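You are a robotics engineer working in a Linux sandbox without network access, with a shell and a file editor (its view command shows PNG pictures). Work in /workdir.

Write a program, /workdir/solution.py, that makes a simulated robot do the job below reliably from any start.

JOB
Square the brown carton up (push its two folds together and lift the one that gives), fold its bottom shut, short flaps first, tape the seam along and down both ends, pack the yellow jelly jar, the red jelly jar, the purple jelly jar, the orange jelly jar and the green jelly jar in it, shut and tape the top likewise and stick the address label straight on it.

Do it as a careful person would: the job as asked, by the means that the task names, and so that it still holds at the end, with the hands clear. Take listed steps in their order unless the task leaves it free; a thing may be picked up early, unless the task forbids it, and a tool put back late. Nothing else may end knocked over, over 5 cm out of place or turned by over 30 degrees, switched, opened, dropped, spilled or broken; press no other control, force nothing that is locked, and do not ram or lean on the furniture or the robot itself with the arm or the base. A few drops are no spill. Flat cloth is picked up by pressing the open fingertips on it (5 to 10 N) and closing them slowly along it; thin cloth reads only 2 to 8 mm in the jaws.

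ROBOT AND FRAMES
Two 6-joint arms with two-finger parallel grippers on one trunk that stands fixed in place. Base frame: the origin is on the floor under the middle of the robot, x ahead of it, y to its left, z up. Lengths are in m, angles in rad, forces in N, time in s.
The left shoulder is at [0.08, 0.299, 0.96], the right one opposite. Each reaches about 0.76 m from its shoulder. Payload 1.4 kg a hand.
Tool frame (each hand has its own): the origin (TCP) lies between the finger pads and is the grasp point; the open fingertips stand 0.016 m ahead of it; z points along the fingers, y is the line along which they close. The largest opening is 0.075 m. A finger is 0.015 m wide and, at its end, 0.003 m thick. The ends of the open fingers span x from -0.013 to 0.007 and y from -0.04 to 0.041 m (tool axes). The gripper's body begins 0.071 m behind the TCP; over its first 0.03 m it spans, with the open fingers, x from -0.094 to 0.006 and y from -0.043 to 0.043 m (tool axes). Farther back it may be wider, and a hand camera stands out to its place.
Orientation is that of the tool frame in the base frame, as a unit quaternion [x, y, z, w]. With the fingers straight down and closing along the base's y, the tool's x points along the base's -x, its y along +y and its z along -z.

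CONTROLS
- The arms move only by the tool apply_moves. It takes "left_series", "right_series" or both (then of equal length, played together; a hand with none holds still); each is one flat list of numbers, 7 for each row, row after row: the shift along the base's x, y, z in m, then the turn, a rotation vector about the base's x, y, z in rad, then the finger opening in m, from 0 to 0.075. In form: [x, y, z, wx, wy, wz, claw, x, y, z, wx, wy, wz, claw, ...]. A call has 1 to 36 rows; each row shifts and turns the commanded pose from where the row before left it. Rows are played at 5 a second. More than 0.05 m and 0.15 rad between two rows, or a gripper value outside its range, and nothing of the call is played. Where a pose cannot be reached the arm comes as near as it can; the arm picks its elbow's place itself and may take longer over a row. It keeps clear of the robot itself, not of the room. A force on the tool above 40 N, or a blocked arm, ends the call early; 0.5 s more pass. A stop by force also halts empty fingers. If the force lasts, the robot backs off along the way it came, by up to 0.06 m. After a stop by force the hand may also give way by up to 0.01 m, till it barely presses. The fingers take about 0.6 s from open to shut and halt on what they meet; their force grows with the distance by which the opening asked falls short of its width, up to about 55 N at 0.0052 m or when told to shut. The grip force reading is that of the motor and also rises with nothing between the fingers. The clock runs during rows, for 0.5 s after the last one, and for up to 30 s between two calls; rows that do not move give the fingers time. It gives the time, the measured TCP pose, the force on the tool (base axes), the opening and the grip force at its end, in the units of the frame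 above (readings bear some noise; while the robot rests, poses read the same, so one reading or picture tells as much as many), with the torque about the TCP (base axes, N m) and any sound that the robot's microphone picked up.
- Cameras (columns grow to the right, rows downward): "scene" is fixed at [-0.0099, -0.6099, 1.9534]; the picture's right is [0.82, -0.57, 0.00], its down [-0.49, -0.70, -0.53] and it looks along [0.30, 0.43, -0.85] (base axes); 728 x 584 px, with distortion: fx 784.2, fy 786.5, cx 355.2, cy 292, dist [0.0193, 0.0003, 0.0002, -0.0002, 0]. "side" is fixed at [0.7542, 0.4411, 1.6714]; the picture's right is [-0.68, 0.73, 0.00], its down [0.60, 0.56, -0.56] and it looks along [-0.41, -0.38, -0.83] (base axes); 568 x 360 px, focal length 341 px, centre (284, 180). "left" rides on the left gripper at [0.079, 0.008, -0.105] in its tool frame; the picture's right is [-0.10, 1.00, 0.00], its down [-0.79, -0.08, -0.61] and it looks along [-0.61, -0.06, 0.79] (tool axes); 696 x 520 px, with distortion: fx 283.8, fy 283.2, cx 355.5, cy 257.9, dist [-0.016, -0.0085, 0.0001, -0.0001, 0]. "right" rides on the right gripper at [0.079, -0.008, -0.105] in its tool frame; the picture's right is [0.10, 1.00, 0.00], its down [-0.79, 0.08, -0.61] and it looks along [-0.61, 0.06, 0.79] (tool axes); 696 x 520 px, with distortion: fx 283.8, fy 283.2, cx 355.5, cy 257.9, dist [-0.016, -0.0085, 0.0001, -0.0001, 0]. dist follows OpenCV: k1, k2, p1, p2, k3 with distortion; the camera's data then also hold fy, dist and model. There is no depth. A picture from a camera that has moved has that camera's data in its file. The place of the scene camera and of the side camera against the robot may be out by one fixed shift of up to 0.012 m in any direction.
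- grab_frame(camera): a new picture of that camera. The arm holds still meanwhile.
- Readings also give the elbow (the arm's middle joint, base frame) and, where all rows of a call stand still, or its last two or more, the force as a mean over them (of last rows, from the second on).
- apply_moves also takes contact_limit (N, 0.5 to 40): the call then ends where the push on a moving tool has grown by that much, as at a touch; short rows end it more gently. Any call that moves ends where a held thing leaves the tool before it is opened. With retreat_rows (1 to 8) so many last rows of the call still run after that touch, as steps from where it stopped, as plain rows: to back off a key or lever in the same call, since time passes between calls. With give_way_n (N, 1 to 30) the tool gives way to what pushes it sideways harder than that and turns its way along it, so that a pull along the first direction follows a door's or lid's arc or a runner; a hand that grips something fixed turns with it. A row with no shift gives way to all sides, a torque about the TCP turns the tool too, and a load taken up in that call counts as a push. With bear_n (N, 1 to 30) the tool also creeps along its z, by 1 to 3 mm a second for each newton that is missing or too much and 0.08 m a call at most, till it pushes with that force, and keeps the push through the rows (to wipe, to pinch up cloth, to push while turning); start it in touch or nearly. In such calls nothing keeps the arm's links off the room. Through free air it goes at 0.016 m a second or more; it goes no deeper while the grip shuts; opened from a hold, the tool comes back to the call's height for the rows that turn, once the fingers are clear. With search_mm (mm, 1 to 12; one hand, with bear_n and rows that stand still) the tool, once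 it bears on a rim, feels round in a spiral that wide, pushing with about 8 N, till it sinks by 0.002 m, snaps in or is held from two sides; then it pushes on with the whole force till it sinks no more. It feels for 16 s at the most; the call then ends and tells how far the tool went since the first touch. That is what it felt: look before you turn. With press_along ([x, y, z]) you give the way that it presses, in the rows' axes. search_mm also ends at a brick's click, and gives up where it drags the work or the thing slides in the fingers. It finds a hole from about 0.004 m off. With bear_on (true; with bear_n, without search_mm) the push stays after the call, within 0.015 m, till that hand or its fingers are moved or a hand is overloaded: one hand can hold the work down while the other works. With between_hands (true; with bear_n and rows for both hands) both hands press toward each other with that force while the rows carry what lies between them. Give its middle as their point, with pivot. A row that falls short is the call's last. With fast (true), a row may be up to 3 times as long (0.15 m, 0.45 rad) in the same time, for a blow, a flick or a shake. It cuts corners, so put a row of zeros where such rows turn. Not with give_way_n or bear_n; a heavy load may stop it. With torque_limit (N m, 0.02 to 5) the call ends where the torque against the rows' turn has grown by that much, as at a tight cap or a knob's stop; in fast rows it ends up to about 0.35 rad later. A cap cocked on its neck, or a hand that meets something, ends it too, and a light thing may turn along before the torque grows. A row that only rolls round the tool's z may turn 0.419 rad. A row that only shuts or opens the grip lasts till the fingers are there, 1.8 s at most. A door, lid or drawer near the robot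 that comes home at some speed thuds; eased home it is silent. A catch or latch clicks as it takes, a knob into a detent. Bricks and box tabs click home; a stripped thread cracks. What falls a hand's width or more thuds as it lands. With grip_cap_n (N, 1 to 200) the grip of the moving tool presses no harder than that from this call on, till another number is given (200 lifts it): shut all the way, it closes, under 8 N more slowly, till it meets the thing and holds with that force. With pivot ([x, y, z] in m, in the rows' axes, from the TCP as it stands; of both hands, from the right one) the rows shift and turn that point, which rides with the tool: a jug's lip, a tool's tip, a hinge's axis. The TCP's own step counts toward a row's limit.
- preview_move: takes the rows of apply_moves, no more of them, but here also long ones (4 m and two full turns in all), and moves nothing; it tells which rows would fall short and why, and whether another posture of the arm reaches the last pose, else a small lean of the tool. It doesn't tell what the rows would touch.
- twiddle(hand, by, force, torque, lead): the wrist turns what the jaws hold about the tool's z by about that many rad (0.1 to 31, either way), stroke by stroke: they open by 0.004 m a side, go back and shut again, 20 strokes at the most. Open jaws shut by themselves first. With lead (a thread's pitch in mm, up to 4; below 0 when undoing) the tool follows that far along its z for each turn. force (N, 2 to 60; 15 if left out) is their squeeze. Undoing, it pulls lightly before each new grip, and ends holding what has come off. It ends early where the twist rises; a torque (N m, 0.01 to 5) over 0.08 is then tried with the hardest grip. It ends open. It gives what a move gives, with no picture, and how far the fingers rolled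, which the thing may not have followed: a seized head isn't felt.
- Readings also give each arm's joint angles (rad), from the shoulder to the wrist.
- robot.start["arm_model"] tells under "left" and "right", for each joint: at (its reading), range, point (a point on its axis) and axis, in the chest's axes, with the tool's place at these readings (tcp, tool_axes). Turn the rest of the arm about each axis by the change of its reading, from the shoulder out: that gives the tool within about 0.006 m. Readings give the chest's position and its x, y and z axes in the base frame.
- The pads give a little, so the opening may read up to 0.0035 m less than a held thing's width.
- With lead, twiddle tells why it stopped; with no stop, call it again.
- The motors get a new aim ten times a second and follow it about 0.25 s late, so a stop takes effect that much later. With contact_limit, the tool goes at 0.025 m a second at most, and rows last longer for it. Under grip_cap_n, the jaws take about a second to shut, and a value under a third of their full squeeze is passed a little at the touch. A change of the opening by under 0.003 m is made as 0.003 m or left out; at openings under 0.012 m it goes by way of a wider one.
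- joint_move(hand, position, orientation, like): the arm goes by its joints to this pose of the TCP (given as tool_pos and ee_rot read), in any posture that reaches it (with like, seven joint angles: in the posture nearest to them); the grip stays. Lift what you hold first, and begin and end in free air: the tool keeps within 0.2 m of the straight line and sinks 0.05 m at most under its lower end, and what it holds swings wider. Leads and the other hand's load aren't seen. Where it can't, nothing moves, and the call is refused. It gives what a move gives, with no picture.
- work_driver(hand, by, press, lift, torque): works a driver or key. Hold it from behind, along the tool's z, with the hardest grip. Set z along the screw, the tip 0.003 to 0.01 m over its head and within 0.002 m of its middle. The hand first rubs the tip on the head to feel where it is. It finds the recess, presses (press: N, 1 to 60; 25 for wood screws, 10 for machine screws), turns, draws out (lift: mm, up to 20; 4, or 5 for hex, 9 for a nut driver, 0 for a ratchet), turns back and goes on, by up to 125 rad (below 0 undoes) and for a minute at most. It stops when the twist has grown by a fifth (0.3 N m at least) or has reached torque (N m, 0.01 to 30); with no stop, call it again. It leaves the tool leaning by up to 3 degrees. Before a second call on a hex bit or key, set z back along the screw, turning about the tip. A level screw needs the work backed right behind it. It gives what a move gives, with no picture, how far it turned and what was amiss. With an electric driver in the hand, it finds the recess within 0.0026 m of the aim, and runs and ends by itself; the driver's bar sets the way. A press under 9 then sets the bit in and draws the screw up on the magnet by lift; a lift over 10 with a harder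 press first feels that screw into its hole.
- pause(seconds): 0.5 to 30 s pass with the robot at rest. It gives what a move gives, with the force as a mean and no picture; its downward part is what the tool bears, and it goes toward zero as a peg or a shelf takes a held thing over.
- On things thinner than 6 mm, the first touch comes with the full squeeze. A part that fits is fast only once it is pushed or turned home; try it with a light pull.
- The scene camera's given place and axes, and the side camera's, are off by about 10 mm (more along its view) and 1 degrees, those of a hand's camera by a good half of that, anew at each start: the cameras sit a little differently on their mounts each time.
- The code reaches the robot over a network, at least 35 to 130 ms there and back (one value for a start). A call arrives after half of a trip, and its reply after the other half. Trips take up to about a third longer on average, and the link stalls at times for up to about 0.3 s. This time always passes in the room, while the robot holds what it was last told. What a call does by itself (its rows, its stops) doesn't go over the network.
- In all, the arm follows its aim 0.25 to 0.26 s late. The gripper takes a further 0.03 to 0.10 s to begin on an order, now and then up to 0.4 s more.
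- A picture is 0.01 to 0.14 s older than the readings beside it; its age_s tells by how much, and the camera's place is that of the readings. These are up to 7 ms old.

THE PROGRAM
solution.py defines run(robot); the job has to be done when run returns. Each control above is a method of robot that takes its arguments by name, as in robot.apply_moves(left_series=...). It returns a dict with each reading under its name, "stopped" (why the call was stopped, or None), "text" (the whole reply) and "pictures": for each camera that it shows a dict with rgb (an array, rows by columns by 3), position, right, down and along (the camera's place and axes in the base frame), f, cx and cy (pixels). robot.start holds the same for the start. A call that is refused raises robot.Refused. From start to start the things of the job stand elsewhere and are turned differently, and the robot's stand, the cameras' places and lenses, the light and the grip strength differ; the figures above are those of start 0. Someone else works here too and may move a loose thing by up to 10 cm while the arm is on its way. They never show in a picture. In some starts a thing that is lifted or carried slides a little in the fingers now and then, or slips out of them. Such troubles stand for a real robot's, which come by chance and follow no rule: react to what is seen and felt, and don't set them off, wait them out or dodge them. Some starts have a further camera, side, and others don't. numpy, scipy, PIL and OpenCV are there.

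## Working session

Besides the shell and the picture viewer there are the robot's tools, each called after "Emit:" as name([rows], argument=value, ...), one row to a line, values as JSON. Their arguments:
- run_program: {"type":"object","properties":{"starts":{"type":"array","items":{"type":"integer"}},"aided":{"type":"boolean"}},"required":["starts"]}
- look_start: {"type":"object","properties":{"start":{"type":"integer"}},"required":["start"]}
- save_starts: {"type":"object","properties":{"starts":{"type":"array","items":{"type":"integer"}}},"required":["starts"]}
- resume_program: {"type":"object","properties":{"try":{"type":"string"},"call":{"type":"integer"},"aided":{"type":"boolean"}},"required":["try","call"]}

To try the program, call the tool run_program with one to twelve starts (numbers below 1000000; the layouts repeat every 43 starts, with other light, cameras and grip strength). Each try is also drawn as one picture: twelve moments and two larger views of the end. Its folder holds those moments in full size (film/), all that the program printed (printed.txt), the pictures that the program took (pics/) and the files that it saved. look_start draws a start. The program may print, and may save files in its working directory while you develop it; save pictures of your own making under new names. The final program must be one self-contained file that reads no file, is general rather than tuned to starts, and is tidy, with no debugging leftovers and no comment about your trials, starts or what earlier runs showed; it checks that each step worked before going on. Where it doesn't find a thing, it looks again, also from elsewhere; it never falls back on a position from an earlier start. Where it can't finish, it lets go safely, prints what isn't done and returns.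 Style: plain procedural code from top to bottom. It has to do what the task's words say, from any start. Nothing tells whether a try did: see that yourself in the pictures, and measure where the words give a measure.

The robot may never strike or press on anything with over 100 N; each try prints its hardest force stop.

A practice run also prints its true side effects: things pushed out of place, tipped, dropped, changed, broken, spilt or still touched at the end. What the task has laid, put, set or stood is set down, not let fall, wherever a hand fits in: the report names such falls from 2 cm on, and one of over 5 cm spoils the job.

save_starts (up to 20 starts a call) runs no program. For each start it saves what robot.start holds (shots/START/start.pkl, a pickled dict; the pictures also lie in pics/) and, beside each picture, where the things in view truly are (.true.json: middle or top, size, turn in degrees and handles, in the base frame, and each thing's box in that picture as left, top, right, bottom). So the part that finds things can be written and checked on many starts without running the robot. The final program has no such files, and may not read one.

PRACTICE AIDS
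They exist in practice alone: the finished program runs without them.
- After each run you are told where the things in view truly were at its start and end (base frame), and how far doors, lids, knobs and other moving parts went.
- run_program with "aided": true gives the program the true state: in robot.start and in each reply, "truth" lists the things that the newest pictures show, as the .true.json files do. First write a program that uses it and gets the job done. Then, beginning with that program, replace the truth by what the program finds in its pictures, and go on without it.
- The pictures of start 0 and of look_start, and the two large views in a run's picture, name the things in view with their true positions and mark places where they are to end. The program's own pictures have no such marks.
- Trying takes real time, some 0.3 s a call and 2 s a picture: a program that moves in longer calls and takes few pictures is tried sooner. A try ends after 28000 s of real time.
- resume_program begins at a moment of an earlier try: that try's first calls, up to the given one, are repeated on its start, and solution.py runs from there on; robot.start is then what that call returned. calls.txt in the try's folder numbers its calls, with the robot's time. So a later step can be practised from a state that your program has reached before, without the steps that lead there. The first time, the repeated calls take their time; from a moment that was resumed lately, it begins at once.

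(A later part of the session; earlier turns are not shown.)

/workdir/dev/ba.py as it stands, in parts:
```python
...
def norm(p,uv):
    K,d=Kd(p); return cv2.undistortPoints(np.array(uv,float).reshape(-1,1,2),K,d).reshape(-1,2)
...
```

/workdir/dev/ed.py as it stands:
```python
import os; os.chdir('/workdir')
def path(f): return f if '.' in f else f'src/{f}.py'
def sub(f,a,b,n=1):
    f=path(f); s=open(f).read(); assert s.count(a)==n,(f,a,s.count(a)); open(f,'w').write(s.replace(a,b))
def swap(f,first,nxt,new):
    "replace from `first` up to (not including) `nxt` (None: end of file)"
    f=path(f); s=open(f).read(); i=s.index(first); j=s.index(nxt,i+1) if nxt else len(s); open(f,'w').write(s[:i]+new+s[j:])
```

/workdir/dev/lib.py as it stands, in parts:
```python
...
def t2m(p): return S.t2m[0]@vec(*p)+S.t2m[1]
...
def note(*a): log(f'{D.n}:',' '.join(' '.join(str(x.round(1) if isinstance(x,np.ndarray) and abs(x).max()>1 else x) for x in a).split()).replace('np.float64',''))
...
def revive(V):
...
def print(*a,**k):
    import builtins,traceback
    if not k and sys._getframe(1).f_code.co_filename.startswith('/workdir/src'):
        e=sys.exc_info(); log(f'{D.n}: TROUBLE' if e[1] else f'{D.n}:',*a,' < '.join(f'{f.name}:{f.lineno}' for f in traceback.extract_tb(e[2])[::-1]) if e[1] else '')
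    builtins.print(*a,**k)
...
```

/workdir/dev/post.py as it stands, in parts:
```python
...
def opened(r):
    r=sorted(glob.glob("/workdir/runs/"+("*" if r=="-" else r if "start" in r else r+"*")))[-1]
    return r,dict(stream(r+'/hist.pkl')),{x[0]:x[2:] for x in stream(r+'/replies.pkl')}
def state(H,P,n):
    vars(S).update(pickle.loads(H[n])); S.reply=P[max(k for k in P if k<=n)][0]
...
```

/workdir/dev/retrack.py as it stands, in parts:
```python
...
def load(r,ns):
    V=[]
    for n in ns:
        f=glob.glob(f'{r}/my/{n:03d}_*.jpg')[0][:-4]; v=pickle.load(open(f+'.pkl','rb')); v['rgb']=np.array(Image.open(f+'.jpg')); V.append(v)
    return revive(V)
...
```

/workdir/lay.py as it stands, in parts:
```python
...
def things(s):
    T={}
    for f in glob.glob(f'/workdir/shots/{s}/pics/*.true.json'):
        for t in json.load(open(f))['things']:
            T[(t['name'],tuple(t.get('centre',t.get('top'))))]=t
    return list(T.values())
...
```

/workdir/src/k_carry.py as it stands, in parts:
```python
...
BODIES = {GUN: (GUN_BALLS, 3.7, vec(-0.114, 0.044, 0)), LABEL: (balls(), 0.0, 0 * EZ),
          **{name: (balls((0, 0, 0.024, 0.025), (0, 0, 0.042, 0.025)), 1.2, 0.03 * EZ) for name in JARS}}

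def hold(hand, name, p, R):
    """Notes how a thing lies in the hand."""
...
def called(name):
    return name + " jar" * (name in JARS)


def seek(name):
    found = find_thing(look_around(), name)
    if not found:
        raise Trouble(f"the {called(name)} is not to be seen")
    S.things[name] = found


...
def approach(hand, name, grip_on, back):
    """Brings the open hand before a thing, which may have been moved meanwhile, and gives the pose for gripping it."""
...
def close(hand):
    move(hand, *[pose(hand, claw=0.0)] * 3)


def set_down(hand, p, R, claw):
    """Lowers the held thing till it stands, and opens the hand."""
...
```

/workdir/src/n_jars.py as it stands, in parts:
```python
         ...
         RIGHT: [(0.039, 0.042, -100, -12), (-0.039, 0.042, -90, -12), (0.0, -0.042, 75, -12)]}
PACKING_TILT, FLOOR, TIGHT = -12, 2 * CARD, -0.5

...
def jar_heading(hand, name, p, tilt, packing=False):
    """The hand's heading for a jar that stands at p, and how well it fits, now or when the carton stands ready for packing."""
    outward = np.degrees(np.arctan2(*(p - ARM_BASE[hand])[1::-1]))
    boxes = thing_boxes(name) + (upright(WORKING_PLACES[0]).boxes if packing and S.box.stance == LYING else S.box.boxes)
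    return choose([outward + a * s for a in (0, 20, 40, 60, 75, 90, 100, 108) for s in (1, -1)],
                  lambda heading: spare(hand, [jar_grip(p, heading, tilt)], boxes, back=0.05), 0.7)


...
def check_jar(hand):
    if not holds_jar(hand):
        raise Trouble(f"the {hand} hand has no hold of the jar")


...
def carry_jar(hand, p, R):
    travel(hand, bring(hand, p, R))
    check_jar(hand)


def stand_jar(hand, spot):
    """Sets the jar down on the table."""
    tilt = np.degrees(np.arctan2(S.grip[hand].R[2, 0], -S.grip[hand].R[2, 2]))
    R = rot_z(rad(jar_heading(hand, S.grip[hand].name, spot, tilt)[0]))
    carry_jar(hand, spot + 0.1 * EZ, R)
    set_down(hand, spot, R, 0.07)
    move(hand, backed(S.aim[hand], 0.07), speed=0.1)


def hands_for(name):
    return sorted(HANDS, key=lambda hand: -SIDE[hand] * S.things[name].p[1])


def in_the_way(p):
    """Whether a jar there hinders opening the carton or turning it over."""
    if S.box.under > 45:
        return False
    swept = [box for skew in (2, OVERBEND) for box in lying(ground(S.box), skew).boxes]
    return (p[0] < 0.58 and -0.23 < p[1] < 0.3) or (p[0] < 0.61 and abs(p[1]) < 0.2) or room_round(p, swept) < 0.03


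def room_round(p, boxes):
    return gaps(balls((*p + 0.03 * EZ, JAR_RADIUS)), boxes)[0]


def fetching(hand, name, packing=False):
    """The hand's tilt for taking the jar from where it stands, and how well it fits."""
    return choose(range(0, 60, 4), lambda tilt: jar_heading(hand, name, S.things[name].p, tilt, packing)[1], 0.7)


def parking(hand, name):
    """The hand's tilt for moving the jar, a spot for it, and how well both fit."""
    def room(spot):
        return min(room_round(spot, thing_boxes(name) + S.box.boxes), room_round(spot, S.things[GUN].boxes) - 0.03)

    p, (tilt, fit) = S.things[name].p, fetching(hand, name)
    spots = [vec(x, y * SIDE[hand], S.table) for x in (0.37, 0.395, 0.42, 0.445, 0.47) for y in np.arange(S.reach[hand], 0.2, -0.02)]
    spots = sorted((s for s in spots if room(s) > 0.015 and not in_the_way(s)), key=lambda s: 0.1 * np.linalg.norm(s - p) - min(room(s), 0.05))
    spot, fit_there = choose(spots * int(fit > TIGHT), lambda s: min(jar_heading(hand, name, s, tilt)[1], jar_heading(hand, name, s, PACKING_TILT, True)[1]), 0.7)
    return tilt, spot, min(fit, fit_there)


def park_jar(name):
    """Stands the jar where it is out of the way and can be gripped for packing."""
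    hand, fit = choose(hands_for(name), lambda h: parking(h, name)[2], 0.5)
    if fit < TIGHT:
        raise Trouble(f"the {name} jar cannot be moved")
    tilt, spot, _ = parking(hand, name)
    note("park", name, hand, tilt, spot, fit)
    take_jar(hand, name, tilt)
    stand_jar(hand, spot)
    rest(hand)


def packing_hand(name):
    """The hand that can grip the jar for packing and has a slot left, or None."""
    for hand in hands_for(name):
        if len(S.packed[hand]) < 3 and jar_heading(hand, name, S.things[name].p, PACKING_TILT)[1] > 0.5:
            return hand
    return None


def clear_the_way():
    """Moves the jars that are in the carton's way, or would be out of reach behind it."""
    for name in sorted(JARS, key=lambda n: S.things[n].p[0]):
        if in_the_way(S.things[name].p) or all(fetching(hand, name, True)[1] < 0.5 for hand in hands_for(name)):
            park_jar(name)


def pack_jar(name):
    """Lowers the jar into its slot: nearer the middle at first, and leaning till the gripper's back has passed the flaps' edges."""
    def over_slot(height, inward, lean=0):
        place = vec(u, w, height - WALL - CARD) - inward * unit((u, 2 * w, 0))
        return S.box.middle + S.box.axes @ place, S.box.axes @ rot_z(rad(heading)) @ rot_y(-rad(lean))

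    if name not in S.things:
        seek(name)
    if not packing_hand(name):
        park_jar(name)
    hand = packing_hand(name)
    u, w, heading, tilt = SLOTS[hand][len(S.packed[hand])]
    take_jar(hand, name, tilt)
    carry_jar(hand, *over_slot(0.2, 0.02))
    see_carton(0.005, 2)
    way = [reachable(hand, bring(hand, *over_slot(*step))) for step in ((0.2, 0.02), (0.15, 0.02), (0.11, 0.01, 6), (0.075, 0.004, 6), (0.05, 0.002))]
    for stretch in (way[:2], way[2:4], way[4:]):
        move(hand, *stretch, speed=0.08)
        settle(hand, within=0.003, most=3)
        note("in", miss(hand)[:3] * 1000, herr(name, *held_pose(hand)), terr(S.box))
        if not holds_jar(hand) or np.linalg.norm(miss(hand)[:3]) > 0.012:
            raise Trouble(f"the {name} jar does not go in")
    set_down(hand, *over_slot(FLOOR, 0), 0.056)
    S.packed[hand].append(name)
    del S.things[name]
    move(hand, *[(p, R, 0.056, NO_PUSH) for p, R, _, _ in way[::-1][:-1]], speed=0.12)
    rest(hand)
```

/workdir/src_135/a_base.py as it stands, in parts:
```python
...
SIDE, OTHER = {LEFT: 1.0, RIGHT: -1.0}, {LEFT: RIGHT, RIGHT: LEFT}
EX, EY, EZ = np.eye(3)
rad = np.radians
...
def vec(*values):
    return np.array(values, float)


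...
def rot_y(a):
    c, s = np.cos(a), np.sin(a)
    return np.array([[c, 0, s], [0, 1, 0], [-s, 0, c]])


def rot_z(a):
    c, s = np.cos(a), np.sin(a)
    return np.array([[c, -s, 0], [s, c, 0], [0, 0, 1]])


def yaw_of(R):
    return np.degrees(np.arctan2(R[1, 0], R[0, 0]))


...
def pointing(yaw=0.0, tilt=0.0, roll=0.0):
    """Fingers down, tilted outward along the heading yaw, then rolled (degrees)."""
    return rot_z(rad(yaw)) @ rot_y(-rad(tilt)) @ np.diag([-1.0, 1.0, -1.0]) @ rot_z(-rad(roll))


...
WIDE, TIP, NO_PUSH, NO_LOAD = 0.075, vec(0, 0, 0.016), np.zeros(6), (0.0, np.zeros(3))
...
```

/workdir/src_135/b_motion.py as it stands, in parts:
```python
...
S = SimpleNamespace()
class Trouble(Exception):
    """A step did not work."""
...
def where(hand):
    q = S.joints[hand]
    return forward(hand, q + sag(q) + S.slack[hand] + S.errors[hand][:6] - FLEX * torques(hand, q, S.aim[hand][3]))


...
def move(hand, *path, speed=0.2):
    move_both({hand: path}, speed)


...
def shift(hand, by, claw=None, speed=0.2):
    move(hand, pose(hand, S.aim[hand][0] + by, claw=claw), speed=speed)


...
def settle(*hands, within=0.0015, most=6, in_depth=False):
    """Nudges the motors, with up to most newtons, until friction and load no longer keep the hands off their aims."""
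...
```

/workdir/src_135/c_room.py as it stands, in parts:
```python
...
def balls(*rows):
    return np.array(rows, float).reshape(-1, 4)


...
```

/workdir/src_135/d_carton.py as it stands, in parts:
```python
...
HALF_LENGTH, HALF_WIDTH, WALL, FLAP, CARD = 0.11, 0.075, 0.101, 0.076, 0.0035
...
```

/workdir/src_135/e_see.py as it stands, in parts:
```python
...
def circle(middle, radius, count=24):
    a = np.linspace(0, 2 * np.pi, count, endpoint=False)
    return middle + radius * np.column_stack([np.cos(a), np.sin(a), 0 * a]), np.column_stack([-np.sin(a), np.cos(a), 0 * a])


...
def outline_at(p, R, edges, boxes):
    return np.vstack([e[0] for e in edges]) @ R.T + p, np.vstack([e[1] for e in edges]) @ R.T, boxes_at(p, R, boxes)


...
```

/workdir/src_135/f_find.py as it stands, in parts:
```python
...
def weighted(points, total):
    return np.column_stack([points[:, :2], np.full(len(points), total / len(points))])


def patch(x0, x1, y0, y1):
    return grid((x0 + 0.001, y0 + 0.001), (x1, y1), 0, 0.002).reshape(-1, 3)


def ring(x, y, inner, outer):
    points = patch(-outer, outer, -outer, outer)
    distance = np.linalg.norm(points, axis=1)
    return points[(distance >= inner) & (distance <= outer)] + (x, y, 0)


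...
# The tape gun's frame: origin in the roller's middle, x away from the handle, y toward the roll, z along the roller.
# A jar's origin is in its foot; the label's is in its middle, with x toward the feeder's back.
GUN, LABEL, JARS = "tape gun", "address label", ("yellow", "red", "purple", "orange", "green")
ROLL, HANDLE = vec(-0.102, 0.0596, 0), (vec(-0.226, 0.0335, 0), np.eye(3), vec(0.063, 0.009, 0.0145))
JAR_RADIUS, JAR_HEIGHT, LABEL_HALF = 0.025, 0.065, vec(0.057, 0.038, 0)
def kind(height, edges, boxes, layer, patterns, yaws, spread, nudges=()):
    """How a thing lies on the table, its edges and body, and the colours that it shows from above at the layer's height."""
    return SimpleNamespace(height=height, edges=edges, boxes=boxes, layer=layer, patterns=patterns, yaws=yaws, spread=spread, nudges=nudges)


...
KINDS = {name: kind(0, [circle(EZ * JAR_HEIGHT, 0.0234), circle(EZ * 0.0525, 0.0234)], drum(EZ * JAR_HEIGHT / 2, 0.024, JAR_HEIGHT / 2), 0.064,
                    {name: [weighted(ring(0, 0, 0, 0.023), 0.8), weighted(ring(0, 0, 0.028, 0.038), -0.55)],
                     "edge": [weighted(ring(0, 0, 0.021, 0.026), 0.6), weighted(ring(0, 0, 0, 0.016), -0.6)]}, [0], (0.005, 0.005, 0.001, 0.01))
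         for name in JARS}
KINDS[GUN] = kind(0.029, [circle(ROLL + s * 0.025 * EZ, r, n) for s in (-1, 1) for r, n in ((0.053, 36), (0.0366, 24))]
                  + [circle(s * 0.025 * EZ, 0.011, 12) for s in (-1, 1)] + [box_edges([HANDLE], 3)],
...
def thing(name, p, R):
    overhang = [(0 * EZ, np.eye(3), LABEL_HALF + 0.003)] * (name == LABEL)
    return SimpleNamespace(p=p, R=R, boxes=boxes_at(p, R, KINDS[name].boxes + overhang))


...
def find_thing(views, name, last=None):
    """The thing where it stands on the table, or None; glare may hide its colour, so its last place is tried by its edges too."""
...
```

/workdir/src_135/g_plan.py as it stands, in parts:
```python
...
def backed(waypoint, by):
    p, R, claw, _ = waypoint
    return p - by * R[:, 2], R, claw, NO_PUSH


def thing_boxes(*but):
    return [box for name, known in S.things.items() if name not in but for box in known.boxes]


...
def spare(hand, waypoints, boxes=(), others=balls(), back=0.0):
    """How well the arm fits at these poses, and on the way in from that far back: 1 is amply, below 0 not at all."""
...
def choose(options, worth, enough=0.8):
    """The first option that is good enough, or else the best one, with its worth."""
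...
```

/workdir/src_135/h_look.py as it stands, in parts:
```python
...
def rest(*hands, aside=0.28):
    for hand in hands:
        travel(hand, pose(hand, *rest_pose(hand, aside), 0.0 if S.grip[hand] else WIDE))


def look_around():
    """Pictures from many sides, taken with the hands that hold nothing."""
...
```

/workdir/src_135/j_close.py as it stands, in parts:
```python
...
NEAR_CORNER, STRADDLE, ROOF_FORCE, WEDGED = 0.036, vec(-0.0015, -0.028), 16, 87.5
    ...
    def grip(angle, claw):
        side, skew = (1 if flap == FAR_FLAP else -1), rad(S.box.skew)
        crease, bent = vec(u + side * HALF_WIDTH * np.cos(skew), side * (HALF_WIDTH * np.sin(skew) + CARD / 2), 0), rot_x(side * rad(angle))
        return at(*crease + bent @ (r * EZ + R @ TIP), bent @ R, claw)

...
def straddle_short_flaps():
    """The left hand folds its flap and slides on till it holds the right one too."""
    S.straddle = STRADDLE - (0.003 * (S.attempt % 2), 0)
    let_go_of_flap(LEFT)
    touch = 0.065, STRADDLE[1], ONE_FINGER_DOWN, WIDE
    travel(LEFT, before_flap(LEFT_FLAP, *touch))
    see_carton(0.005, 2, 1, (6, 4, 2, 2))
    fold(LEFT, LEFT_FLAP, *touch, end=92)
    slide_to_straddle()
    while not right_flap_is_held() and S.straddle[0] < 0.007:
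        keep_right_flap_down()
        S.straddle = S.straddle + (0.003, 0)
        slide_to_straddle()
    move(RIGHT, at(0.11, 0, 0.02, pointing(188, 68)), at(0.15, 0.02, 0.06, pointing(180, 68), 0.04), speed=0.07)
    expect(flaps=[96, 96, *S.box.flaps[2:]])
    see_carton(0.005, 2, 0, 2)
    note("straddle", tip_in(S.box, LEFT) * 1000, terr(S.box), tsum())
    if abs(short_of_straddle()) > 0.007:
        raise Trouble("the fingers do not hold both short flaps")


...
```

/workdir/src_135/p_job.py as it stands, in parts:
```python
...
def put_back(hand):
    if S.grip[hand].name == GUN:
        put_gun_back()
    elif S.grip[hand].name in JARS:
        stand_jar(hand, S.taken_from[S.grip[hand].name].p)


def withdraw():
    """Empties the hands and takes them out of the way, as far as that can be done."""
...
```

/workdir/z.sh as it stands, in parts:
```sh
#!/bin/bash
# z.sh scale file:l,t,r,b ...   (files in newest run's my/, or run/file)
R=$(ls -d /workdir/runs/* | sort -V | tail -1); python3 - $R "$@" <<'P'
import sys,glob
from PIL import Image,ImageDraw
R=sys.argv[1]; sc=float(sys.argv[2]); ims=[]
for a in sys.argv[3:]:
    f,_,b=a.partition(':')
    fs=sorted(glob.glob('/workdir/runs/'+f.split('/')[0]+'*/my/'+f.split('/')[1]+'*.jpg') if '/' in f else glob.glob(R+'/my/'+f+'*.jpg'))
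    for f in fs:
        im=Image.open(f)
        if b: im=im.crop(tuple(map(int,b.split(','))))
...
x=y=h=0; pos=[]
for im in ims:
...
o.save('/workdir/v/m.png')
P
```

```bash
cd /workdir && cat >> dev/straddles.py <<'EOF'
for k in 'bt':
    v=np.array([x for x,_,s in rows if s[14]==k]); print(k,len(v),v.mean().round(1),v.std().round(1),v.min().round(1),v.max().round(1))
EOF
python3 dev/straddles.py 133 134 135 | tail -2; python3 dev/straddles.py 126 127 129 130 | grep "TROUBLE\|jam\|^[bt] "; cat src/h_look.py
```

```text
b 38 -4.0 1.9 -9.3 -0.1
t 31 -1.7 2.3 -5.1 3.3


# ---------------------------------------------------------------- looking

CAMERAS, USUAL_TABLE, LEAST_TABLE = (LEFT, RIGHT, SCENE), 0.735, {LEFT: 0.41, RIGHT: 0.55}


def rest_pose(hand, aside=0.28):
    """Out of the way, with the camera on the working place."""
    return vec(0.28, aside * SIDE[hand], S.table + 0.27), pointing(-45 * SIDE[hand], 22)


def rest(*hands, aside=0.28):
    for hand in hands:
        travel(hand, pose(hand, *rest_pose(hand, aside), 0.0 if S.grip[hand] else WIDE))


def look_around():
    """Pictures from many sides, taken with the hands that hold nothing."""
    views = []
    for hand in (h for h in HANDS if not busy(h)):
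        for entry in SURVEY[1:7]:
            if spare(hand, [survey_pose(hand, *entry)], carton_boxes(), other_arm(hand)) >= 1:
                with suppress(Trouble):
                    travel(hand, survey_pose(hand, *entry))
                    views.append(look(hand))
        rest(hand)
    return views + [look(SCENE)]


def survey():
    S.table = USUAL_TABLE
    views = calibrate()
    for _ in range(2):
        S.box = S.box or find_flat_carton(views, S.table, 0.01)
        S.table = S.box.table if S.box else S.table
        for name in (GUN, LABEL, "green", "purple", "red", "yellow", "orange"):
            found = S.things.get(name) or find_thing(views, name)
            if found:
                S.things[name] = found
        missing = [called(name) for name in (GUN, LABEL, *JARS) if name not in S.things] + ["carton"] * (not S.box)
        if not missing:
            break
        views += [v for v in look_around() if v["hand"] in HANDS]
    else:
        raise Trouble("not found: " + ", ".join(missing))
    S.reach = {h: max(LEAST_TABLE[h], *(SIDE[h] * S.things[name].p[1] for name in JARS)) for h in HANDS}
    rest(*HANDS)
    place_scene_camera(look(SCENE))


def other_stances(box):
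    """How the carton may have come to rest instead, as long as it is empty."""
    if box.skew < 25 or any(S.packed.values()):
        return []
    taped = box.under > 45 or S.tape_holds
    shapes = [(0, LYING, 90 * taped), (0, STANDING, 90 * taped)] + [(90, STANDING, 0)] * taped
    return [carton(*(body(box) - rot_z(rad(box.yaw))[:, 1] * WALL / 2 * (stance == LYING))[:2], box.table, box.yaw, box.skew, [flaps] * 4, stance, under)
            for flaps, stance, under in shapes if (stance, under) != (box.stance, box.under)]


def see_carton(place=0.008, yaw=3, skew=0, flaps=0, cameras=CAMERAS):
    """Brings what is known of the carton up to date; tells how far it is from where it was thought to be."""
    def moved():
        return np.linalg.norm(box.middle - S.box.middle) + 0.1 * abs(rad(box.yaw - S.box.yaw))

    expect(table=S.table)
    S.views = [look(c) for c in cameras]
    box, score = follow_carton(S.views, S.box, place, yaw, skew, flaps)
    if score < 0.42:
        S.views = [look(c) for c in CAMERAS]
        box, score = max([(box, score)] + [follow_carton(S.views, guess, 0.05, 15, 2 * skew, 2 * np.asarray(flaps))
                                           for guess in [S.box, *other_stances(S.box)]], key=lambda fit: fit[1])
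    if score < (0.33 if moved() < 0.025 else 0.42):
        raise Trouble("the carton is not to be seen")
    distance, S.box = moved(), box
    return distance


def expect(**changes):
    """Notes what a step should have done to the carton."""
    box = S.box
    S.box = carton(**{**dict(x=box.middle[0], y=box.middle[1], table=box.table, yaw=box.yaw, skew=box.skew, flaps=box.flaps,
                             stance=box.stance, under=box.under), **changes})Traceback (most recent call last):
  File "/workdir/dev/straddles.py", line 5, in <module>
    L=open(r+'/log.txt').read().splitlines(); top=False
      ~~~~^^^^^^^^^^^^^^
FileNotFoundError: [Errno 2] No such file or directory: '/workdir/runs/126_start45/log.txt'
```

```bash
cd /workdir && python3 - <<'EOF'
import sys; sys.path.insert(0,'dev')
from ed import *
sub('j_close','''    """The left hand folds its flap and slides on till it holds the right one too."""
    S.straddle = STRADDLE - (0.003 * (S.attempt % 2), 0)
''','''    """The left hand folds its flap and slides on till it holds the right one too; the empty carton gives way a little."""
    S.straddle = STRADDLE + (0.002 * (S.box.under < 45) + (0, 0.002, -0.002)[S.attempt % 3], 0)
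''')
EOF
cat src/e_see.py | sed -n 1,174p; ls runs/135_start193/my | grep jpg | awk -F_ '$1>553 && $1<600' | tr '\n' ' '; ls runs/134_start130/my | grep jpg | awk -F_ '$1>618 && $1<665' | tr '\n' ' '
```

```text
# ---------------------------------------------------------------- seeing

def project(view, points):
    """Pixels of points, and which of them the picture shows beside the arms."""
    local = (points - view["place"]) @ view["axes"]
    xy = local[..., :2] / np.maximum(local[..., 2:], 0.02)
    K, dist = lens(view)
    r2 = np.minimum((xy * xy).sum(-1, keepdims=True), 3)
    pixels = xy * (1 + dist[0] * r2 + dist[1] * r2 * r2) * (K[0, 0], K[1, 1]) + K[:2, 2]
    index = np.clip(pixels + 0.5, 0, np.array(view["free"].shape[::-1]) - 1).astype(int)
    return pixels, view["free"][index[..., 1], index[..., 0]] & (local[..., 2] > 0.03)


def free_pixels(view):
    """Where neither the arms nor the picture's border are in the way."""
    free = np.zeros(view["rgb"].shape[:2], np.uint8)
    free[4:-4, 4:-4] = 1
    around = np.vstack([np.eye(3), -np.eye(3), CORNERS / np.sqrt(3)])
    outlines = [project(dict(view, free=free), ball[:3] + around * (ball[3] * 1.1 + 0.002))[0] for ball in view["arms"]
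                if (ball[:3] - view["place"]) @ view["axes"][:, 2] > ball[3] + 0.02]
    if view["hand"] in HANDS:
        errors = S.errors[view["hand"]]
        tool = dict(view, place=view["mount"][0] + errors[6:9], axes=turn(errors[9:]) @ view["mount"][1], free=free)
        inner, outer = view["claw"] / 2 - 0.003, view["claw"] / 2 + 0.004
        finger = np.array([(0.009, inner, 0.017), (0.009, outer + 0.002, 0.017), (-0.012, inner, 0.017), (-0.09, inner, -0.04),
                           (-0.09, outer + 0.03, -0.04), (0.01, outer + 0.032, -0.038), (0.01, inner, -0.05), (0.01, outer + 0.03, -0.055)])
        palm = np.array([(x, y, z) for x in (-0.094, 0.01) for y in (-0.055, 0.055) for z in (-0.04, -0.085)])
        outlines += [project(tool, part)[0] for part in (finger, finger * (1, -1, 1), palm)]
    for outline in outlines:
        cv2.fillConvexPoly(free, cv2.convexHull(outline.astype(np.int32)), 0)
    return free > 0


def sample(image, pixels):
    flat = pixels.reshape(-1, pixels.shape[-2], 2).astype(np.float32)
    return cv2.remap(image, flat, None, cv2.INTER_LINEAR).reshape(pixels.shape[:-1] + image.shape[2:])


def grid(low, high, z, step):
    x, y = np.meshgrid(np.arange(low[0], high[0], step), np.arange(low[1], high[1], step), indexing="ij")
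    return np.stack([x, y, np.full_like(x, z)], -1)


def consensus(views, points):
    """For each point the median colour over the views that show it; zero where none does."""
    layers, count = np.zeros((len(views), *points.shape), np.float32), 0
    for view, layer in zip(views, layers):
        pixels, shown = project(view, points)
        layer[:] = np.where(shown[..., None], sample(view["smooth"], pixels), np.inf)
        count = count + shown[None, ..., None]
    layers.sort(axis=0)
    middle = np.take_along_axis(layers, np.maximum(count - 1, 0) // 2, 0) + np.take_along_axis(layers, count // 2, 0)
    return np.where(count > 0, middle / 2, 0)[0]


# An outline is a set of points on edges, the edges' directions, and boxes that can hide them.

CORNERS = np.array([(a, b, c) for a in (-1, 1) for b in (-1, 1) for c in (-1, 1)], float)
ALONG_EDGE = np.array([-0.75, -0.45, -0.15, 0.15, 0.45, 0.75])
EDGE_POINTS = np.array([np.roll([t, a, b], k) for k in range(3) for a in (-1, 1) for b in (-1, 1) for t in ALONG_EDGE])
EDGE_WAYS = np.repeat(np.eye(3), 4 * len(ALONG_EDGE), axis=0)


def box_edges(boxes, sides=2):
    count = 4 * len(ALONG_EDGE) * sides
    return (np.vstack([m + (EDGE_POINTS[:count] * half) @ A.T for m, A, half in boxes]),
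            np.vstack([EDGE_WAYS[:count] @ A.T for _, A, _ in boxes]))


def circle(middle, radius, count=24):
    a = np.linspace(0, 2 * np.pi, count, endpoint=False)
    return middle + radius * np.column_stack([np.cos(a), np.sin(a), 0 * a]), np.column_stack([-np.sin(a), np.cos(a), 0 * a])


def drum(middle, radius, half_height):
    """Boxes that fill an upright cylinder."""
    return [(middle, rot_z(a), vec(0.92 * radius, 0.38 * radius, half_height)) for a in np.arange(4) * np.pi / 4]


def outline_at(p, R, edges, boxes):
    return np.vstack([e[0] for e in edges]) @ R.T + p, np.vstack([e[1] for e in edges]) @ R.T, boxes_at(p, R, boxes)


def boxes_at(p, R, boxes):
    return [(p + R @ middle, R @ axes, half) for middle, axes, half in boxes]


def hidden(points, eye, boxes):
    out = np.zeros(len(points), bool)
    for middle, axes, half in boxes:
        start, way = (points - middle) @ axes, (eye - points) @ axes + 1e-9
        a, b = (0.0003 - half - start) / way, (half - 0.0003 - start) / way
        out |= np.maximum(np.minimum(a, b).max(1), 0) < np.minimum(np.maximum(a, b).min(1), 1)
    return out


def across_edges(view, outline, reach):
    """The outline's visible points: which they are, their pixels, the normals there, and how much edge lies along these."""
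    points, ways, boxes = outline
    pixels, shown = project(view, points)
    along = project(view, points + 0.001 * ways)[0] - pixels
    length = np.linalg.norm(along, axis=1, keepdims=True)
    keep = np.flatnonzero(shown & (length[:, 0] > 0.15) & ~hidden(points, view["place"], boxes))
    along = along[keep] / length[keep]
    normal = along[:, ::-1] * (1, -1)
    if not len(keep):
        return keep, pixels[keep], normal, np.zeros((0, 2 * reach + 1))
    line = pixels[keep, None] + np.arange(-reach - 1, reach + 2)[:, None] * normal[:, None]
    colours = np.array([sample(view["smooth"], line + t * along[:, None]) for t in (-4, -2, 0, 2, 4)])
    steps = colours[:, :, 2:] - colours[:, :, :-2]
    strength = np.maximum(np.linalg.norm(steps.mean(0), axis=2) - np.linalg.norm(steps.std(0), axis=2), 0)
    index = np.clip(line[:, 1:-1], 0, np.array(view["free"].shape[::-1]) - 1).astype(int)
    return keep, pixels[keep], normal, strength * view["free"][index[..., 1], index[..., 0]]


def support(views, outline, tolerance=1.5):
    """Which points lie on an edge in the pictures (0 to 1), summed over the views, and in how many they are visible."""
    found, visible = np.zeros((2, len(outline[0])))
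    reach = int(2 * tolerance) + 1
    for view in views:
        keep, _, _, strength = across_edges(view, outline, reach + 1)
        found[keep] += (edge_peaks(strength) * np.exp(-0.5 * (np.arange(-reach, reach + 1) / tolerance) ** 2)).max(1, initial=0)
        visible[keep] += 1
    return found, visible


def edge_peaks(strength):
    inner = strength[:, 1:-1]
    return inner ** 2 / (inner ** 2 + 36) * (inner >= np.maximum(strength[:, :-2], strength[:, 2:]))


def agreement(views, outline, tolerance=1.5):
    found, visible = support(views, outline, tolerance)
    return found.sum() / (visible.sum() + 5)


def fit_edges(views, shape, x, spread, scales=(4, 3, 3, 2, 1.5, 1.2)):
    """Tunes the numbers x, each about as far as its spread, till shape(x) lies on the pictures' edges."""
    x0, spread = np.array(x, float), np.array(spread, float)
    z = np.zeros(len(x0))
    for scale in scales:
        outline = shape(x0 + z * spread)
        moved = np.array([shape(x0 + (z + 0.01 * d) * spread)[0] for d in np.eye(len(z))])
        reach = int(2.5 * scale) + 1
        offsets, slopes, peaks = np.arange(-reach, reach + 1), [], []
        for view in views:
            keep, pixels, normal, strength = across_edges(view, outline, reach + 1)
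            slopes.append(np.einsum("kni,ni->nk", project(view, moved[:, keep])[0] - pixels, normal) / 0.01)
            peaks.append(edge_peaks(strength))
        slopes, peaks, change = np.vstack(slopes), np.vstack(peaks), np.zeros(len(z))
        for _ in range(4):
            weight = peaks * np.exp(-0.5 * ((offsets - (slopes @ change)[:, None]) / scale) ** 2)
            weight /= (weight.sum(1, keepdims=True) + 0.25) * (scale + 2) ** 2
            change = np.linalg.solve(slopes.T @ (slopes * weight.sum(1, keepdims=True)) + np.eye(len(z)), slopes.T @ (weight @ offsets) - z)
        z += change
    return x0 + z * spread, agreement(views, shape(x0 + z * spread))


def best_matches(layers, points, pattern, yaws, count):
    """Slides and turns a pattern (for each top-down layer, rows of x, y and weight); gives x, y, yaw and score of its best places."""
    step = points[1, 0, 0] - points[0, 0, 0]
    size = int(max(np.hypot(*rows[:, :2].T).max() for rows in pattern) / step) + 2
    best, best_yaw = np.full((2, *points.shape[:2]), -1.0)
    for yaw in yaws:
        score = 0
        for layer, rows in zip(layers, pattern):
            kernel = np.zeros((2 * size + 1, 2 * size + 1), np.float32)
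            np.add.at(kernel, tuple(np.round(rows[:, :2] @ rot_z(rad(yaw))[:2, :2].T / step).astype(int).T + size), rows[:, 2])
            score = score + cv2.filter2D(layer.astype(np.float32), -1, kernel, borderType=cv2.BORDER_CONSTANT)
        best_yaw[score > best], best = yaw, np.maximum(best, score)
    peaks = np.dstack([points[..., :2], best_yaw, best])[best == ndimage.maximum_filter(best, 7)]
    return peaks[np.argsort(-peaks[:, 3])[:count]]
554_scene.jpg 557_left.jpg 558_scene.jpg 561_left.jpg 564_left.jpg 567_left.jpg 570_left.jpg 573_left.jpg 576_left.jpg 580_right.jpg 583_right.jpg 586_right.jpg 589_right.jpg 592_right.jpg 595_right.jpg 598_scene.jpg 619_scene.jpg 622_right.jpg 623_scene.jpg 626_left.jpg 629_left.jpg 632_left.jpg 635_left.jpg 638_left.jpg 641_left.jpg 645_right.jpg 648_right.jpg 651_right.jpg 654_right.jpg 657_right.jpg 660_right.jpg 663_scene.jpg 
```

```bash
cd /workdir && ./z.sh 0.55 135_start193/557 135_start193/561 135_start193/573 135_start193/558 134_start130/623 134_start130/651
```

```text
(no output)
```

View /workdir/v/m.png

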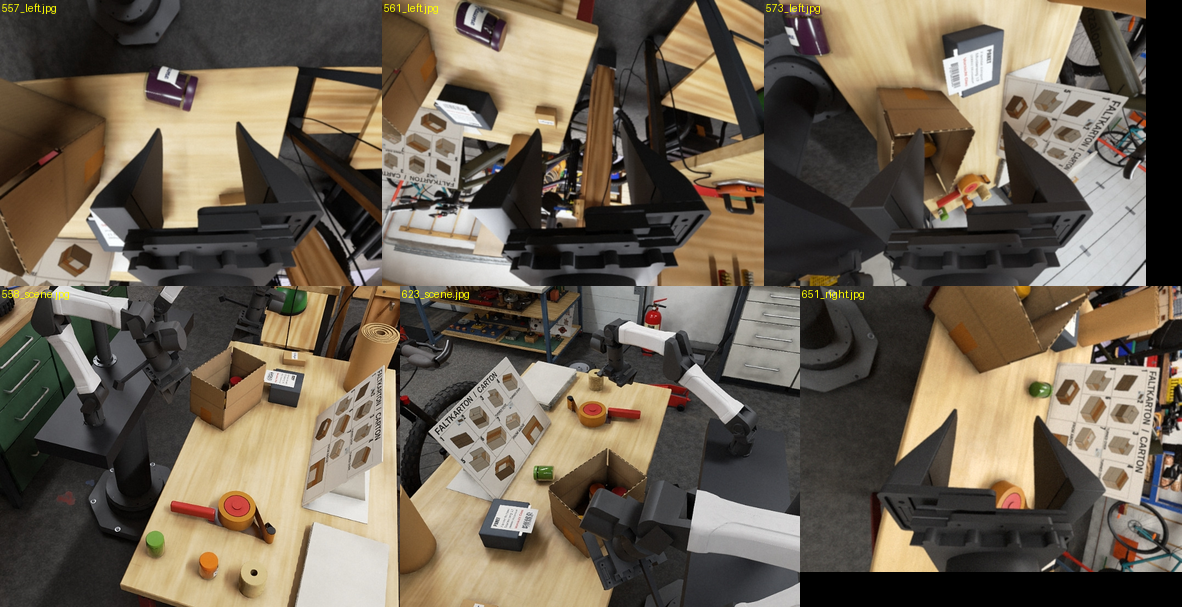

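```bash
cd /workdir && cat src/c_room.py src/g_plan.py
```

```text
# ---------------------------------------------------------------- keeping clear
# The arms are balls (x, y, z, radius); everything else is boxes (middle, axes, half sizes).

def balls(*rows):
    return np.array(rows, float).reshape(-1, 4)


UPPER_BALLS = balls(*[(0, 0, z, 0.045) for z in (0.09, 0.15, 0.21, 0.264)])
FORE_BALLS = balls(*[(x, 0, 0.06, 0.036) for x in (0.03, 0.08, 0.13, 0.18)])
WRIST_BALLS = balls((0, 0.015, 0, 0.04), (0, -0.015, 0, 0.04), (0.03, 0, 0.06, 0.03), (WRIST, 0, 0.07, 0.04))
LINK_BALLS = len(UPPER_BALLS) + len(FORE_BALLS) + len(WRIST_BALLS)
PALM_BALLS = balls(*[(x, y, -0.058, 0.02) for x in (-0.01, -0.044, -0.078) for y in (-0.028, 0.028)],
                   *[(-0.044, 0, z, 0.036) for z in (-0.09, -0.125, -0.16, -0.185)],
                   (0.015, 0, -0.112, 0.012), (0.045, 0, -0.112, 0.012), (0.085, 0.01, -0.112, 0.024), (0.085, -0.01, -0.112, 0.024))
FINGER_BALLS = balls((0, 0.002, 0.011, 0.006), *[(x, 0.006, -0.004, 0.008) for x in (0.001, -0.014, -0.029)],
                     *[(x, 0.01, -0.022, 0.012) for x in (-0.003, -0.027, -0.05)],
                     *[(x, 0.015, -0.039, 0.016) for x in (-0.007, -0.04, -0.074)])
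ROBOT_BOXES = [(vec(0, 0, 0.76), np.eye(3), vec(0.158, 0.41, 0.108)), (vec(-0.02, 0, 1.1), np.eye(3), vec(0.1, 0.12, 0.3))]


def placed(group, p, R):
    return np.column_stack([group[:, :3] @ R.T + p, group[:, 3]])


def arm_balls(hand, q, claw):
    finger = FINGER_BALLS + (0, claw / 2, 0, 0)
    tool = np.vstack([PALM_BALLS, finger, finger * (1, -1, 1, 1), S.held[hand]])
    return np.vstack([placed(g, *frame) for g, frame in zip((UPPER_BALLS, FORE_BALLS, WRIST_BALLS, tool), links(hand, q))])


def pose_balls(hand, waypoint):
    return arm_balls(hand, inverse(hand, *waypoint[:2])[0], waypoint[2])


def gaps(group, boxes, others=balls()):
    """For each ball, its distance from the nearest box or other ball."""
    gap = np.full(group.shape[:-1], 1.0)
    for middle, axes, half in boxes:
        out = abs((group[..., :3] - middle) @ axes) - half
        gap = np.minimum(gap, np.linalg.norm(np.maximum(out, 0), axis=-1) + np.minimum(out.max(-1), 0))
    if len(others):
        apart = cdist(group[..., :3].reshape(-1, 3), others[:, :3]) - others[:, 3]
        gap = np.minimum(gap, apart.min(1).reshape(gap.shape))
    return gap - group[..., 3]


def slab(top, beyond=-1.0):
    return vec(beyond + 1, 0, top - 0.5), np.eye(3), vec(1, 2, 0.5)


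def other_arm(hand):
    """Its links count as thicker than they are, as the robot keeps them well apart."""
    group = pose_balls(OTHER[hand], S.aim[OTHER[hand]])
    group[:LINK_BALLS, 3] += 0.025
    return group


def steps_between(corners, step):
    return np.vstack([np.linspace(a, b, 2 + int(abs(b - a).max() / step))[1:] for a, b in zip(corners, corners[1:])])


def route(hand, goal):
    """Joint angles of a short way to the goal on which every part of the arm keeps or gains room."""
    def sweep(way):
        """The arm's balls along a way, and their room from the arm's own base and from each group of obstacles."""
        swept = np.array([arm_balls(hand, q, claw) for q in way])
        ahead = np.einsum("nbi,in->nb", swept[..., :2] - ARM_BASE[hand][:2], [np.cos(way[:, 0]), np.sin(way[:, 0])])
        from_base = np.where(np.arange(swept.shape[1]) < LINK_BALLS, 1, ahead - swept[..., 3] - 0.052)
        return swept[..., :3], np.array([from_base, *(gaps(swept, *group) for group in groups)])

    def cost(vias):
        corners = np.vstack([ends[0], vias, ends[1]])
        swept, room = sweep(steps_between(corners, 0.09))
        away = np.linalg.norm(swept[:, None] - at_ends, axis=3)
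        need = np.minimum(0.03, (room_at_ends[:, None] - 0.006 + 0.15 * away).min(2))
        return np.maximum(need - room, 0).max((1, 2)).sum(), abs(np.diff(corners, axis=0)).max(1).sum()

    claw = max(goal[2], S.aim[hand][2])
    ends = np.array([inverse(hand, *w[:2])[0] for w in (S.aim[hand], goal)])
    groups = [([slab(S.table + CLUTTER, 0.26), slab(S.table + 0.3, BACK)], balls()), (ROBOT_BOXES, balls()),
              (carton_boxes(), balls()), ([], other_arm(hand))]
    at_ends, room_at_ends = sweep(ends)
    low, high = limits(hand, 0.15) + S.errors[hand][:6]
    best = np.linspace(*ends, 4)[1:3]
    lack, length = cost(best)
    chance = np.random.default_rng(int(S.reply["time_s"]))
    for attempt in range(1500):
        if (attempt == 0 or attempt > 40) and lack < (0.001 if attempt < 500 else 0.008):
            break
        change = chance.normal(0, chance.choice([0.04, 0.12, 0.35]), (2, 6)) * chance.integers(0, 2, (2, 6))
        trial = np.clip(best + (change[0] if attempt % 3 == 0 else change), low, high)
        result = cost(trial)
        if 100 * result[0] + result[1] < 100 * lack + length:
            best, (lack, length) = trial, result
    if lack > 0.012:
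        raise Trouble(f"no free way for the {hand} arm")
    return np.vstack([ends[0], best, ends[1]])


def travel(hand, goal, speed=0.25):
    """Takes the hand through free air to a pose."""
    if hand in S.adrift:
        S.adrift.discard(hand)
        command_anew(hand, *aim_here(hand))
    way = steps_between(route(hand, reachable(hand, goal)), 0.12)
    S.trim[hand] = np.zeros(6)
    claws = np.where(np.arange(len(way)) < len(way) // 2, max(goal[2], S.aim[hand][2]), goal[2])
    move(hand, *[(*forward(hand, q), claw, NO_PUSH) for q, claw in zip(way, claws)], speed=speed)


# ---------------------------------------------------------------- choosing poses

def frame(middle, axes):
    return SimpleNamespace(middle=middle, axes=axes)


def on(base, tip, R, claw=0.0, push=(0, 0, 0)):
    """A waypoint in a frame such as the carton's: the fingertips' place, the hand's axes, its opening and its push."""
    R = base.axes @ R
    return base.middle + base.axes @ tip - R @ TIP, R, claw, np.r_[base.axes @ push, 0, 0, 0]


def tip_in(base, hand):
    p, R = where(hand)
    return (p + R @ TIP - base.middle) @ base.axes


def backed(waypoint, by):
    p, R, claw, _ = waypoint
    return p - by * R[:, 2], R, claw, NO_PUSH


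def thing_boxes(*but):
    return [box for name, known in S.things.items() if name not in but for box in known.boxes]


def edge_balls(*cartons):
    edges = np.vstack([box_edges(box.boxes)[0] for box in cartons])
    return np.c_[edges, np.zeros(len(edges))]


def room_for(group):
    """The least gap between these balls and the things on the table."""
    near = [box for box in thing_boxes() if cdist([box[0]], group[:, :3]).min() < np.linalg.norm(box[2]) + 0.05]
    return gaps(group, near).min()


def room_on_way(frames):
    """The least room that the carton has when it is carried through these frames."""
    shape = placed(edge_balls(S.box), -S.box.middle @ S.box.axes, S.box.axes.T)
    return room_for(np.vstack([placed(shape, base.middle, base.axes) for base in frames]))


def spare(hand, waypoints, boxes=(), others=balls(), back=0.0):
    """How well the arm fits at these poses, and on the way in from that far back: 1 is amply, below 0 not at all."""
    least = min(min(reserve(hand, *w[:2]) for w in waypoints) / 0.12, 1)
    if least < 0:
        return least - 10
    group = np.array([pose_balls(hand, w) for w in [*waypoints, backed(waypoints[0], back)]])
    room = gaps(group, [*boxes, *ROBOT_BOXES, slab(S.table - 0.005), slab(S.table + 0.3, BACK + 0.03)], others)
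    return min(least, (room / np.minimum(0.4 * group[..., 3], 0.01)).min())


def choose(options, worth, enough=0.8):
    """The first option that is good enough, or else the best one, with its worth."""
    best = (None, -np.inf)
    for option in options:
        value = worth(option)
        if value > best[1]:
            best = (option, value)
        if value >= enough:
            break
    return best
```

```bash
cd /workdir && python3 - <<'EOF'
import sys; sys.path.insert(0,'dev')
from ed import *
sub('f_find','''# A jar's origin is in its foot; the label's is in its middle, with x toward the feeder's back.
''','''# A jar's origin is in its foot; a fallen one's is in its middle, with x toward the lid.
# The label's origin is in its middle, with x toward the feeder's back.
''')
sub('f_find','''ROLL, HANDLE = vec(-0.102''','''FALLEN = {name: "fallen " + name for name in JARS}
ROLL, HANDLE = vec(-0.102''')
sub('f_find','''KINDS[GUN] = kind(''','''ON_ITS_SIDE = outline_at(-JAR_HEIGHT / 2 * EX, rot_y(np.pi / 2), KINDS["red"].edges + [circle(0.002 * EZ, 0.0245)], KINDS["red"].boxes)
KINDS.update({FALLEN[name]: kind(JAR_RADIUS, [ON_ITS_SIDE[:2]], ON_ITS_SIDE[2], JAR_RADIUS,
                                 {name: [weighted(patch(-0.032, 0.032, -0.024, 0.024), 1), weighted(ring(0, 0, 0.045, 0.055), -0.6)]},
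                                 np.arange(0, 180, 15), (0.006, 0.006, 0.001, 10), [(0 * EX, a) for a in range(30, 360, 30)]) for name in JARS})
KINDS[GUN] = kind(''')
sub('k_carry','''          **{name: (balls((0, 0, 0.024, 0.025), (0, 0, 0.042, 0.025)), 1.2, 0.03 * EZ) for name in JARS}}''','''          **{name: (balls((0, 0, 0.024, 0.025), (0, 0, 0.042, 0.025)), 1.2, 0.03 * EZ) for name in JARS},
          **{FALLEN[name]: (balls((-0.009, 0, 0, 0.025), (0.009, 0, 0, 0.025)), 1.2, 0 * EZ) for name in JARS}}''')
sub('k_carry','''name + " jar" * (name in JARS)''','''name + " jar" * (name not in (GUN, LABEL))''')
swap('n_jars','def stand_jar(hand, spot):','def hands_for(name):','''def put_jar(hand, p, R):
    carry_jar(hand, p + 0.1 * EZ, R)
    set_down(hand, p, R, 0.07)
    move(hand, backed(S.aim[hand], 0.07), speed=0.1)


def stand_jar(hand, spot):
    """Sets the jar down on the table."""
    tilt = np.degrees(np.arctan2(S.grip[hand].R[2, 0], -S.grip[hand].R[2, 2]))
    put_jar(hand, spot, rot_z(rad(jar_heading(hand, S.grip[hand].name, spot, tilt)[0])))


''')
swap('n_jars','def parking(hand, name):','def park_jar(name):','''def free_spots(hand, name):
    """Places on the hand's side where the jar would be out of the way, roomy and near ones first."""
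    def room(spot):
        return min(room_round(spot, thing_boxes(name) + S.box.boxes), room_round(spot, S.things[GUN].boxes) - 0.03)

    spots = [vec(x, y * SIDE[hand], S.table) for x in (0.37, 0.395, 0.42, 0.445, 0.47) for y in np.arange(S.reach[hand], 0.2, -0.02)]
    return sorted((s for s in spots if room(s) > 0.015 and not in_the_way(s)),
                  key=lambda s: 0.1 * np.linalg.norm(s - S.things[name].p) - min(room(s), 0.05))


def parking(hand, name):
    """The hand's tilt for moving the jar, a spot for it, and how well both fit."""
    tilt, fit = fetching(hand, name)
    spot, fit_there = choose(free_spots(hand, name) * int(fit > TIGHT),
                             lambda s: min(jar_heading(hand, name, s, tilt)[1], jar_heading(hand, name, s, PACKING_TILT, True)[1]), 0.7)
    return tilt, spot, min(fit, fit_there)


''')
sub('n_jars','''def packing_hand(name):''','''def side_grip(p, R, turned, tilt):
    """Round a fallen jar; the hand heads toward its lid unless it is turned."""
    axes = R @ pointing(turned, tilt)
    return p + R @ (0.013, 0, 0.002) + 0.003 * axes[:, 0], axes, WIDE, NO_PUSH


def move_fallen_jar(hand, fallen, grip, p, R):
    goal = approach(hand, fallen, lambda jar: side_grip(jar.p, jar.R, *grip), 0.07)
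    move(hand, backed(goal, 0.03), goal, speed=0.06)
    settle(hand)
    close(hand)
    check_jar(hand)
    jar = S.things[fallen]
    hold(hand, fallen, jar.p + jar.R[:, 1] * (jar.R[:, 1] @ (where(hand)[0] - jar.p)), jar.R)
    shift(hand, 0.1 * EZ, speed=0.12)
    put_jar(hand, p, R)


def right_jar(name):
    """Stands a fallen jar up at a free spot; if the grip for that does not fit where it lies, it is first laid there."""
    def fit(hand, p, R, grip):
        return spare(hand, [side_grip(p, R, *grip)], thing_boxes(fallen) + S.box.boxes, back=0.05)

    def laid(spot, yaw):
        return spot + JAR_RADIUS * EZ, rot_z(rad(yaw))

    def stood(spot, yaw):
        return spot + JAR_HEIGHT / 2 * EZ, rot_z(rad(yaw)) @ rot_y(-np.pi / 2)

    def best_yaw(spot, posed, *grips):
        return choose(range(0, 360, 15), lambda yaw: min(fit(hand, *posed(spot, yaw), g) for g in grips), 0.7)

    fallen, jar = FALLEN[name], S.things[FALLEN[name]]
    options = [(hand, (turned, tilt)) for tilt in (RIGHTING[1], 0, -15, 15, 30, 45) for hand in hands_for(fallen) for turned in (0, 180)]
    (hand, grip), here = choose(options, lambda option: fit(option[0], jar.p, jar.R, option[1]), 0.5)
    spot, there = choose(free_spots(hand, fallen), lambda s: min(best_yaw(s, stood, RIGHTING)[1], best_yaw(s, laid, grip, RIGHTING)[1]), 0.5)
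    note("right", hand, grip, here, spot, there)
    if min(here, there) < TIGHT:
        raise Trouble(f"the {name} jar has fallen over where it cannot be gripped")
    if grip != RIGHTING:
        move_fallen_jar(hand, fallen, grip, *laid(spot, best_yaw(spot, laid, grip, RIGHTING)[0]))
    move_fallen_jar(hand, fallen, RIGHTING, *stood(spot, best_yaw(spot, stood, RIGHTING)[0]))
    del S.things[fallen]
    S.things[name] = thing(name, spot, np.eye(3))
    rest(hand)


def find_lost_jar(name):
    S.things.pop(FALLEN[name], None)
    views = look_around()
    for form in (name, FALLEN[name]):
        found = find_thing(views, form)
        if found:
            S.things[form] = found
            return None if form == name else right_jar(name)
    raise Trouble(f"the {name} jar is not to be seen")


def packing_hand(name):''')
sub('n_jars','PACKING_TILT, FLOOR, TIGHT = -12, 2 * CARD, -0.5','PACKING_TILT, RIGHTING, FLOOR, TIGHT = -12, (0, -30), 2 * CARD, -0.5')
sub('n_jars','''    for name in sorted(JARS, key=lambda n: S.things[n].p[0]):''','''    for name in JARS:
        if name not in S.things:
            find_lost_jar(name)
    for name in sorted(JARS, key=lambda n: S.things[n].p[0]):''')
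sub('n_jars','''        seek(name)
    if not packing_hand''','''        find_lost_jar(name)
    if not packing_hand''')
sub('p_job','''        stand_jar(hand, S.taken_from[S.grip[hand].name].p)
''','''        stand_jar(hand, S.taken_from[S.grip[hand].name].p)
    elif S.grip[hand].name != LABEL:
        put_jar(hand, S.taken_from[S.grip[hand].name].p, S.taken_from[S.grip[hand].name].R)
''')
EOF
cat > dev/fallen.py <<'EOF'
"fallen.py RUN from to name : finder on saved pictures"
import sys; sys.path.insert(0,'/workdir/dev')
from post import *
def views_of(r,a,b):
    V=[]
    for f in sorted(glob.glob(r+'/my/*_*.pkl')):
        n=int(os.path.basename(f).split('_')[0])
        if a<=n<=b and 'track' not in f: v=pickle.load(open(f,'rb')); v['rgb']=np.array(Image.open(f[:-3]+'jpg')); V.append(v)
    return revive(V)
if __name__=='__main__':
    import lib; lib.note=lambda *a:print(*a,end=' | ')
    r,H,P=opened(sys.argv[1]); a,b=int(sys.argv[2]),int(sys.argv[3]); state(H,P,b); name=sys.argv[4]; V=views_of(r,a,b)
    for form in (name,FALLEN[name]):
        t=time.time(); f=find_thing(V,form); print(len(V),f and (f.p.round(3),round(yaw_of(f.R))),'%.1fs'%(time.time()-t))
    print([(t2m(t['centre']).round(3),t['yaw'],{k:v for k,v in t.items() if k not in('name','centre','yaw','box','size')}) for t in S.reply['truth'] if t['name']=='jelly jar' and t['tilt']>45])
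EOF
python3 dev/fallen.py 135_start193 560 598 purple; python3 dev/fallen.py 134_start130 625 663 green
```

```text
purple 0.21 0.28 | 13 None 2.4s
fallen purple 0.56 0.41 | 13 (array([0.352, 0.267, 0.756]), 71) 2.7s
[(array([0.35 , 0.269, 0.754]), -17.0, {'tilt': 90, 'foot_top_z': [0.736, 0.794]})]
green 0.3 0.31 | 13 None 2.2s
fallen green 0.72 0.47 | 13 (array([ 0.642, -0.07 ,  0.759]), 18) 1.4s
[(array([ 0.643, -0.07 ,  0.759]), 108.0, {'tilt': 90, 'foot_top_z': [0.735, 0.795]})]
```

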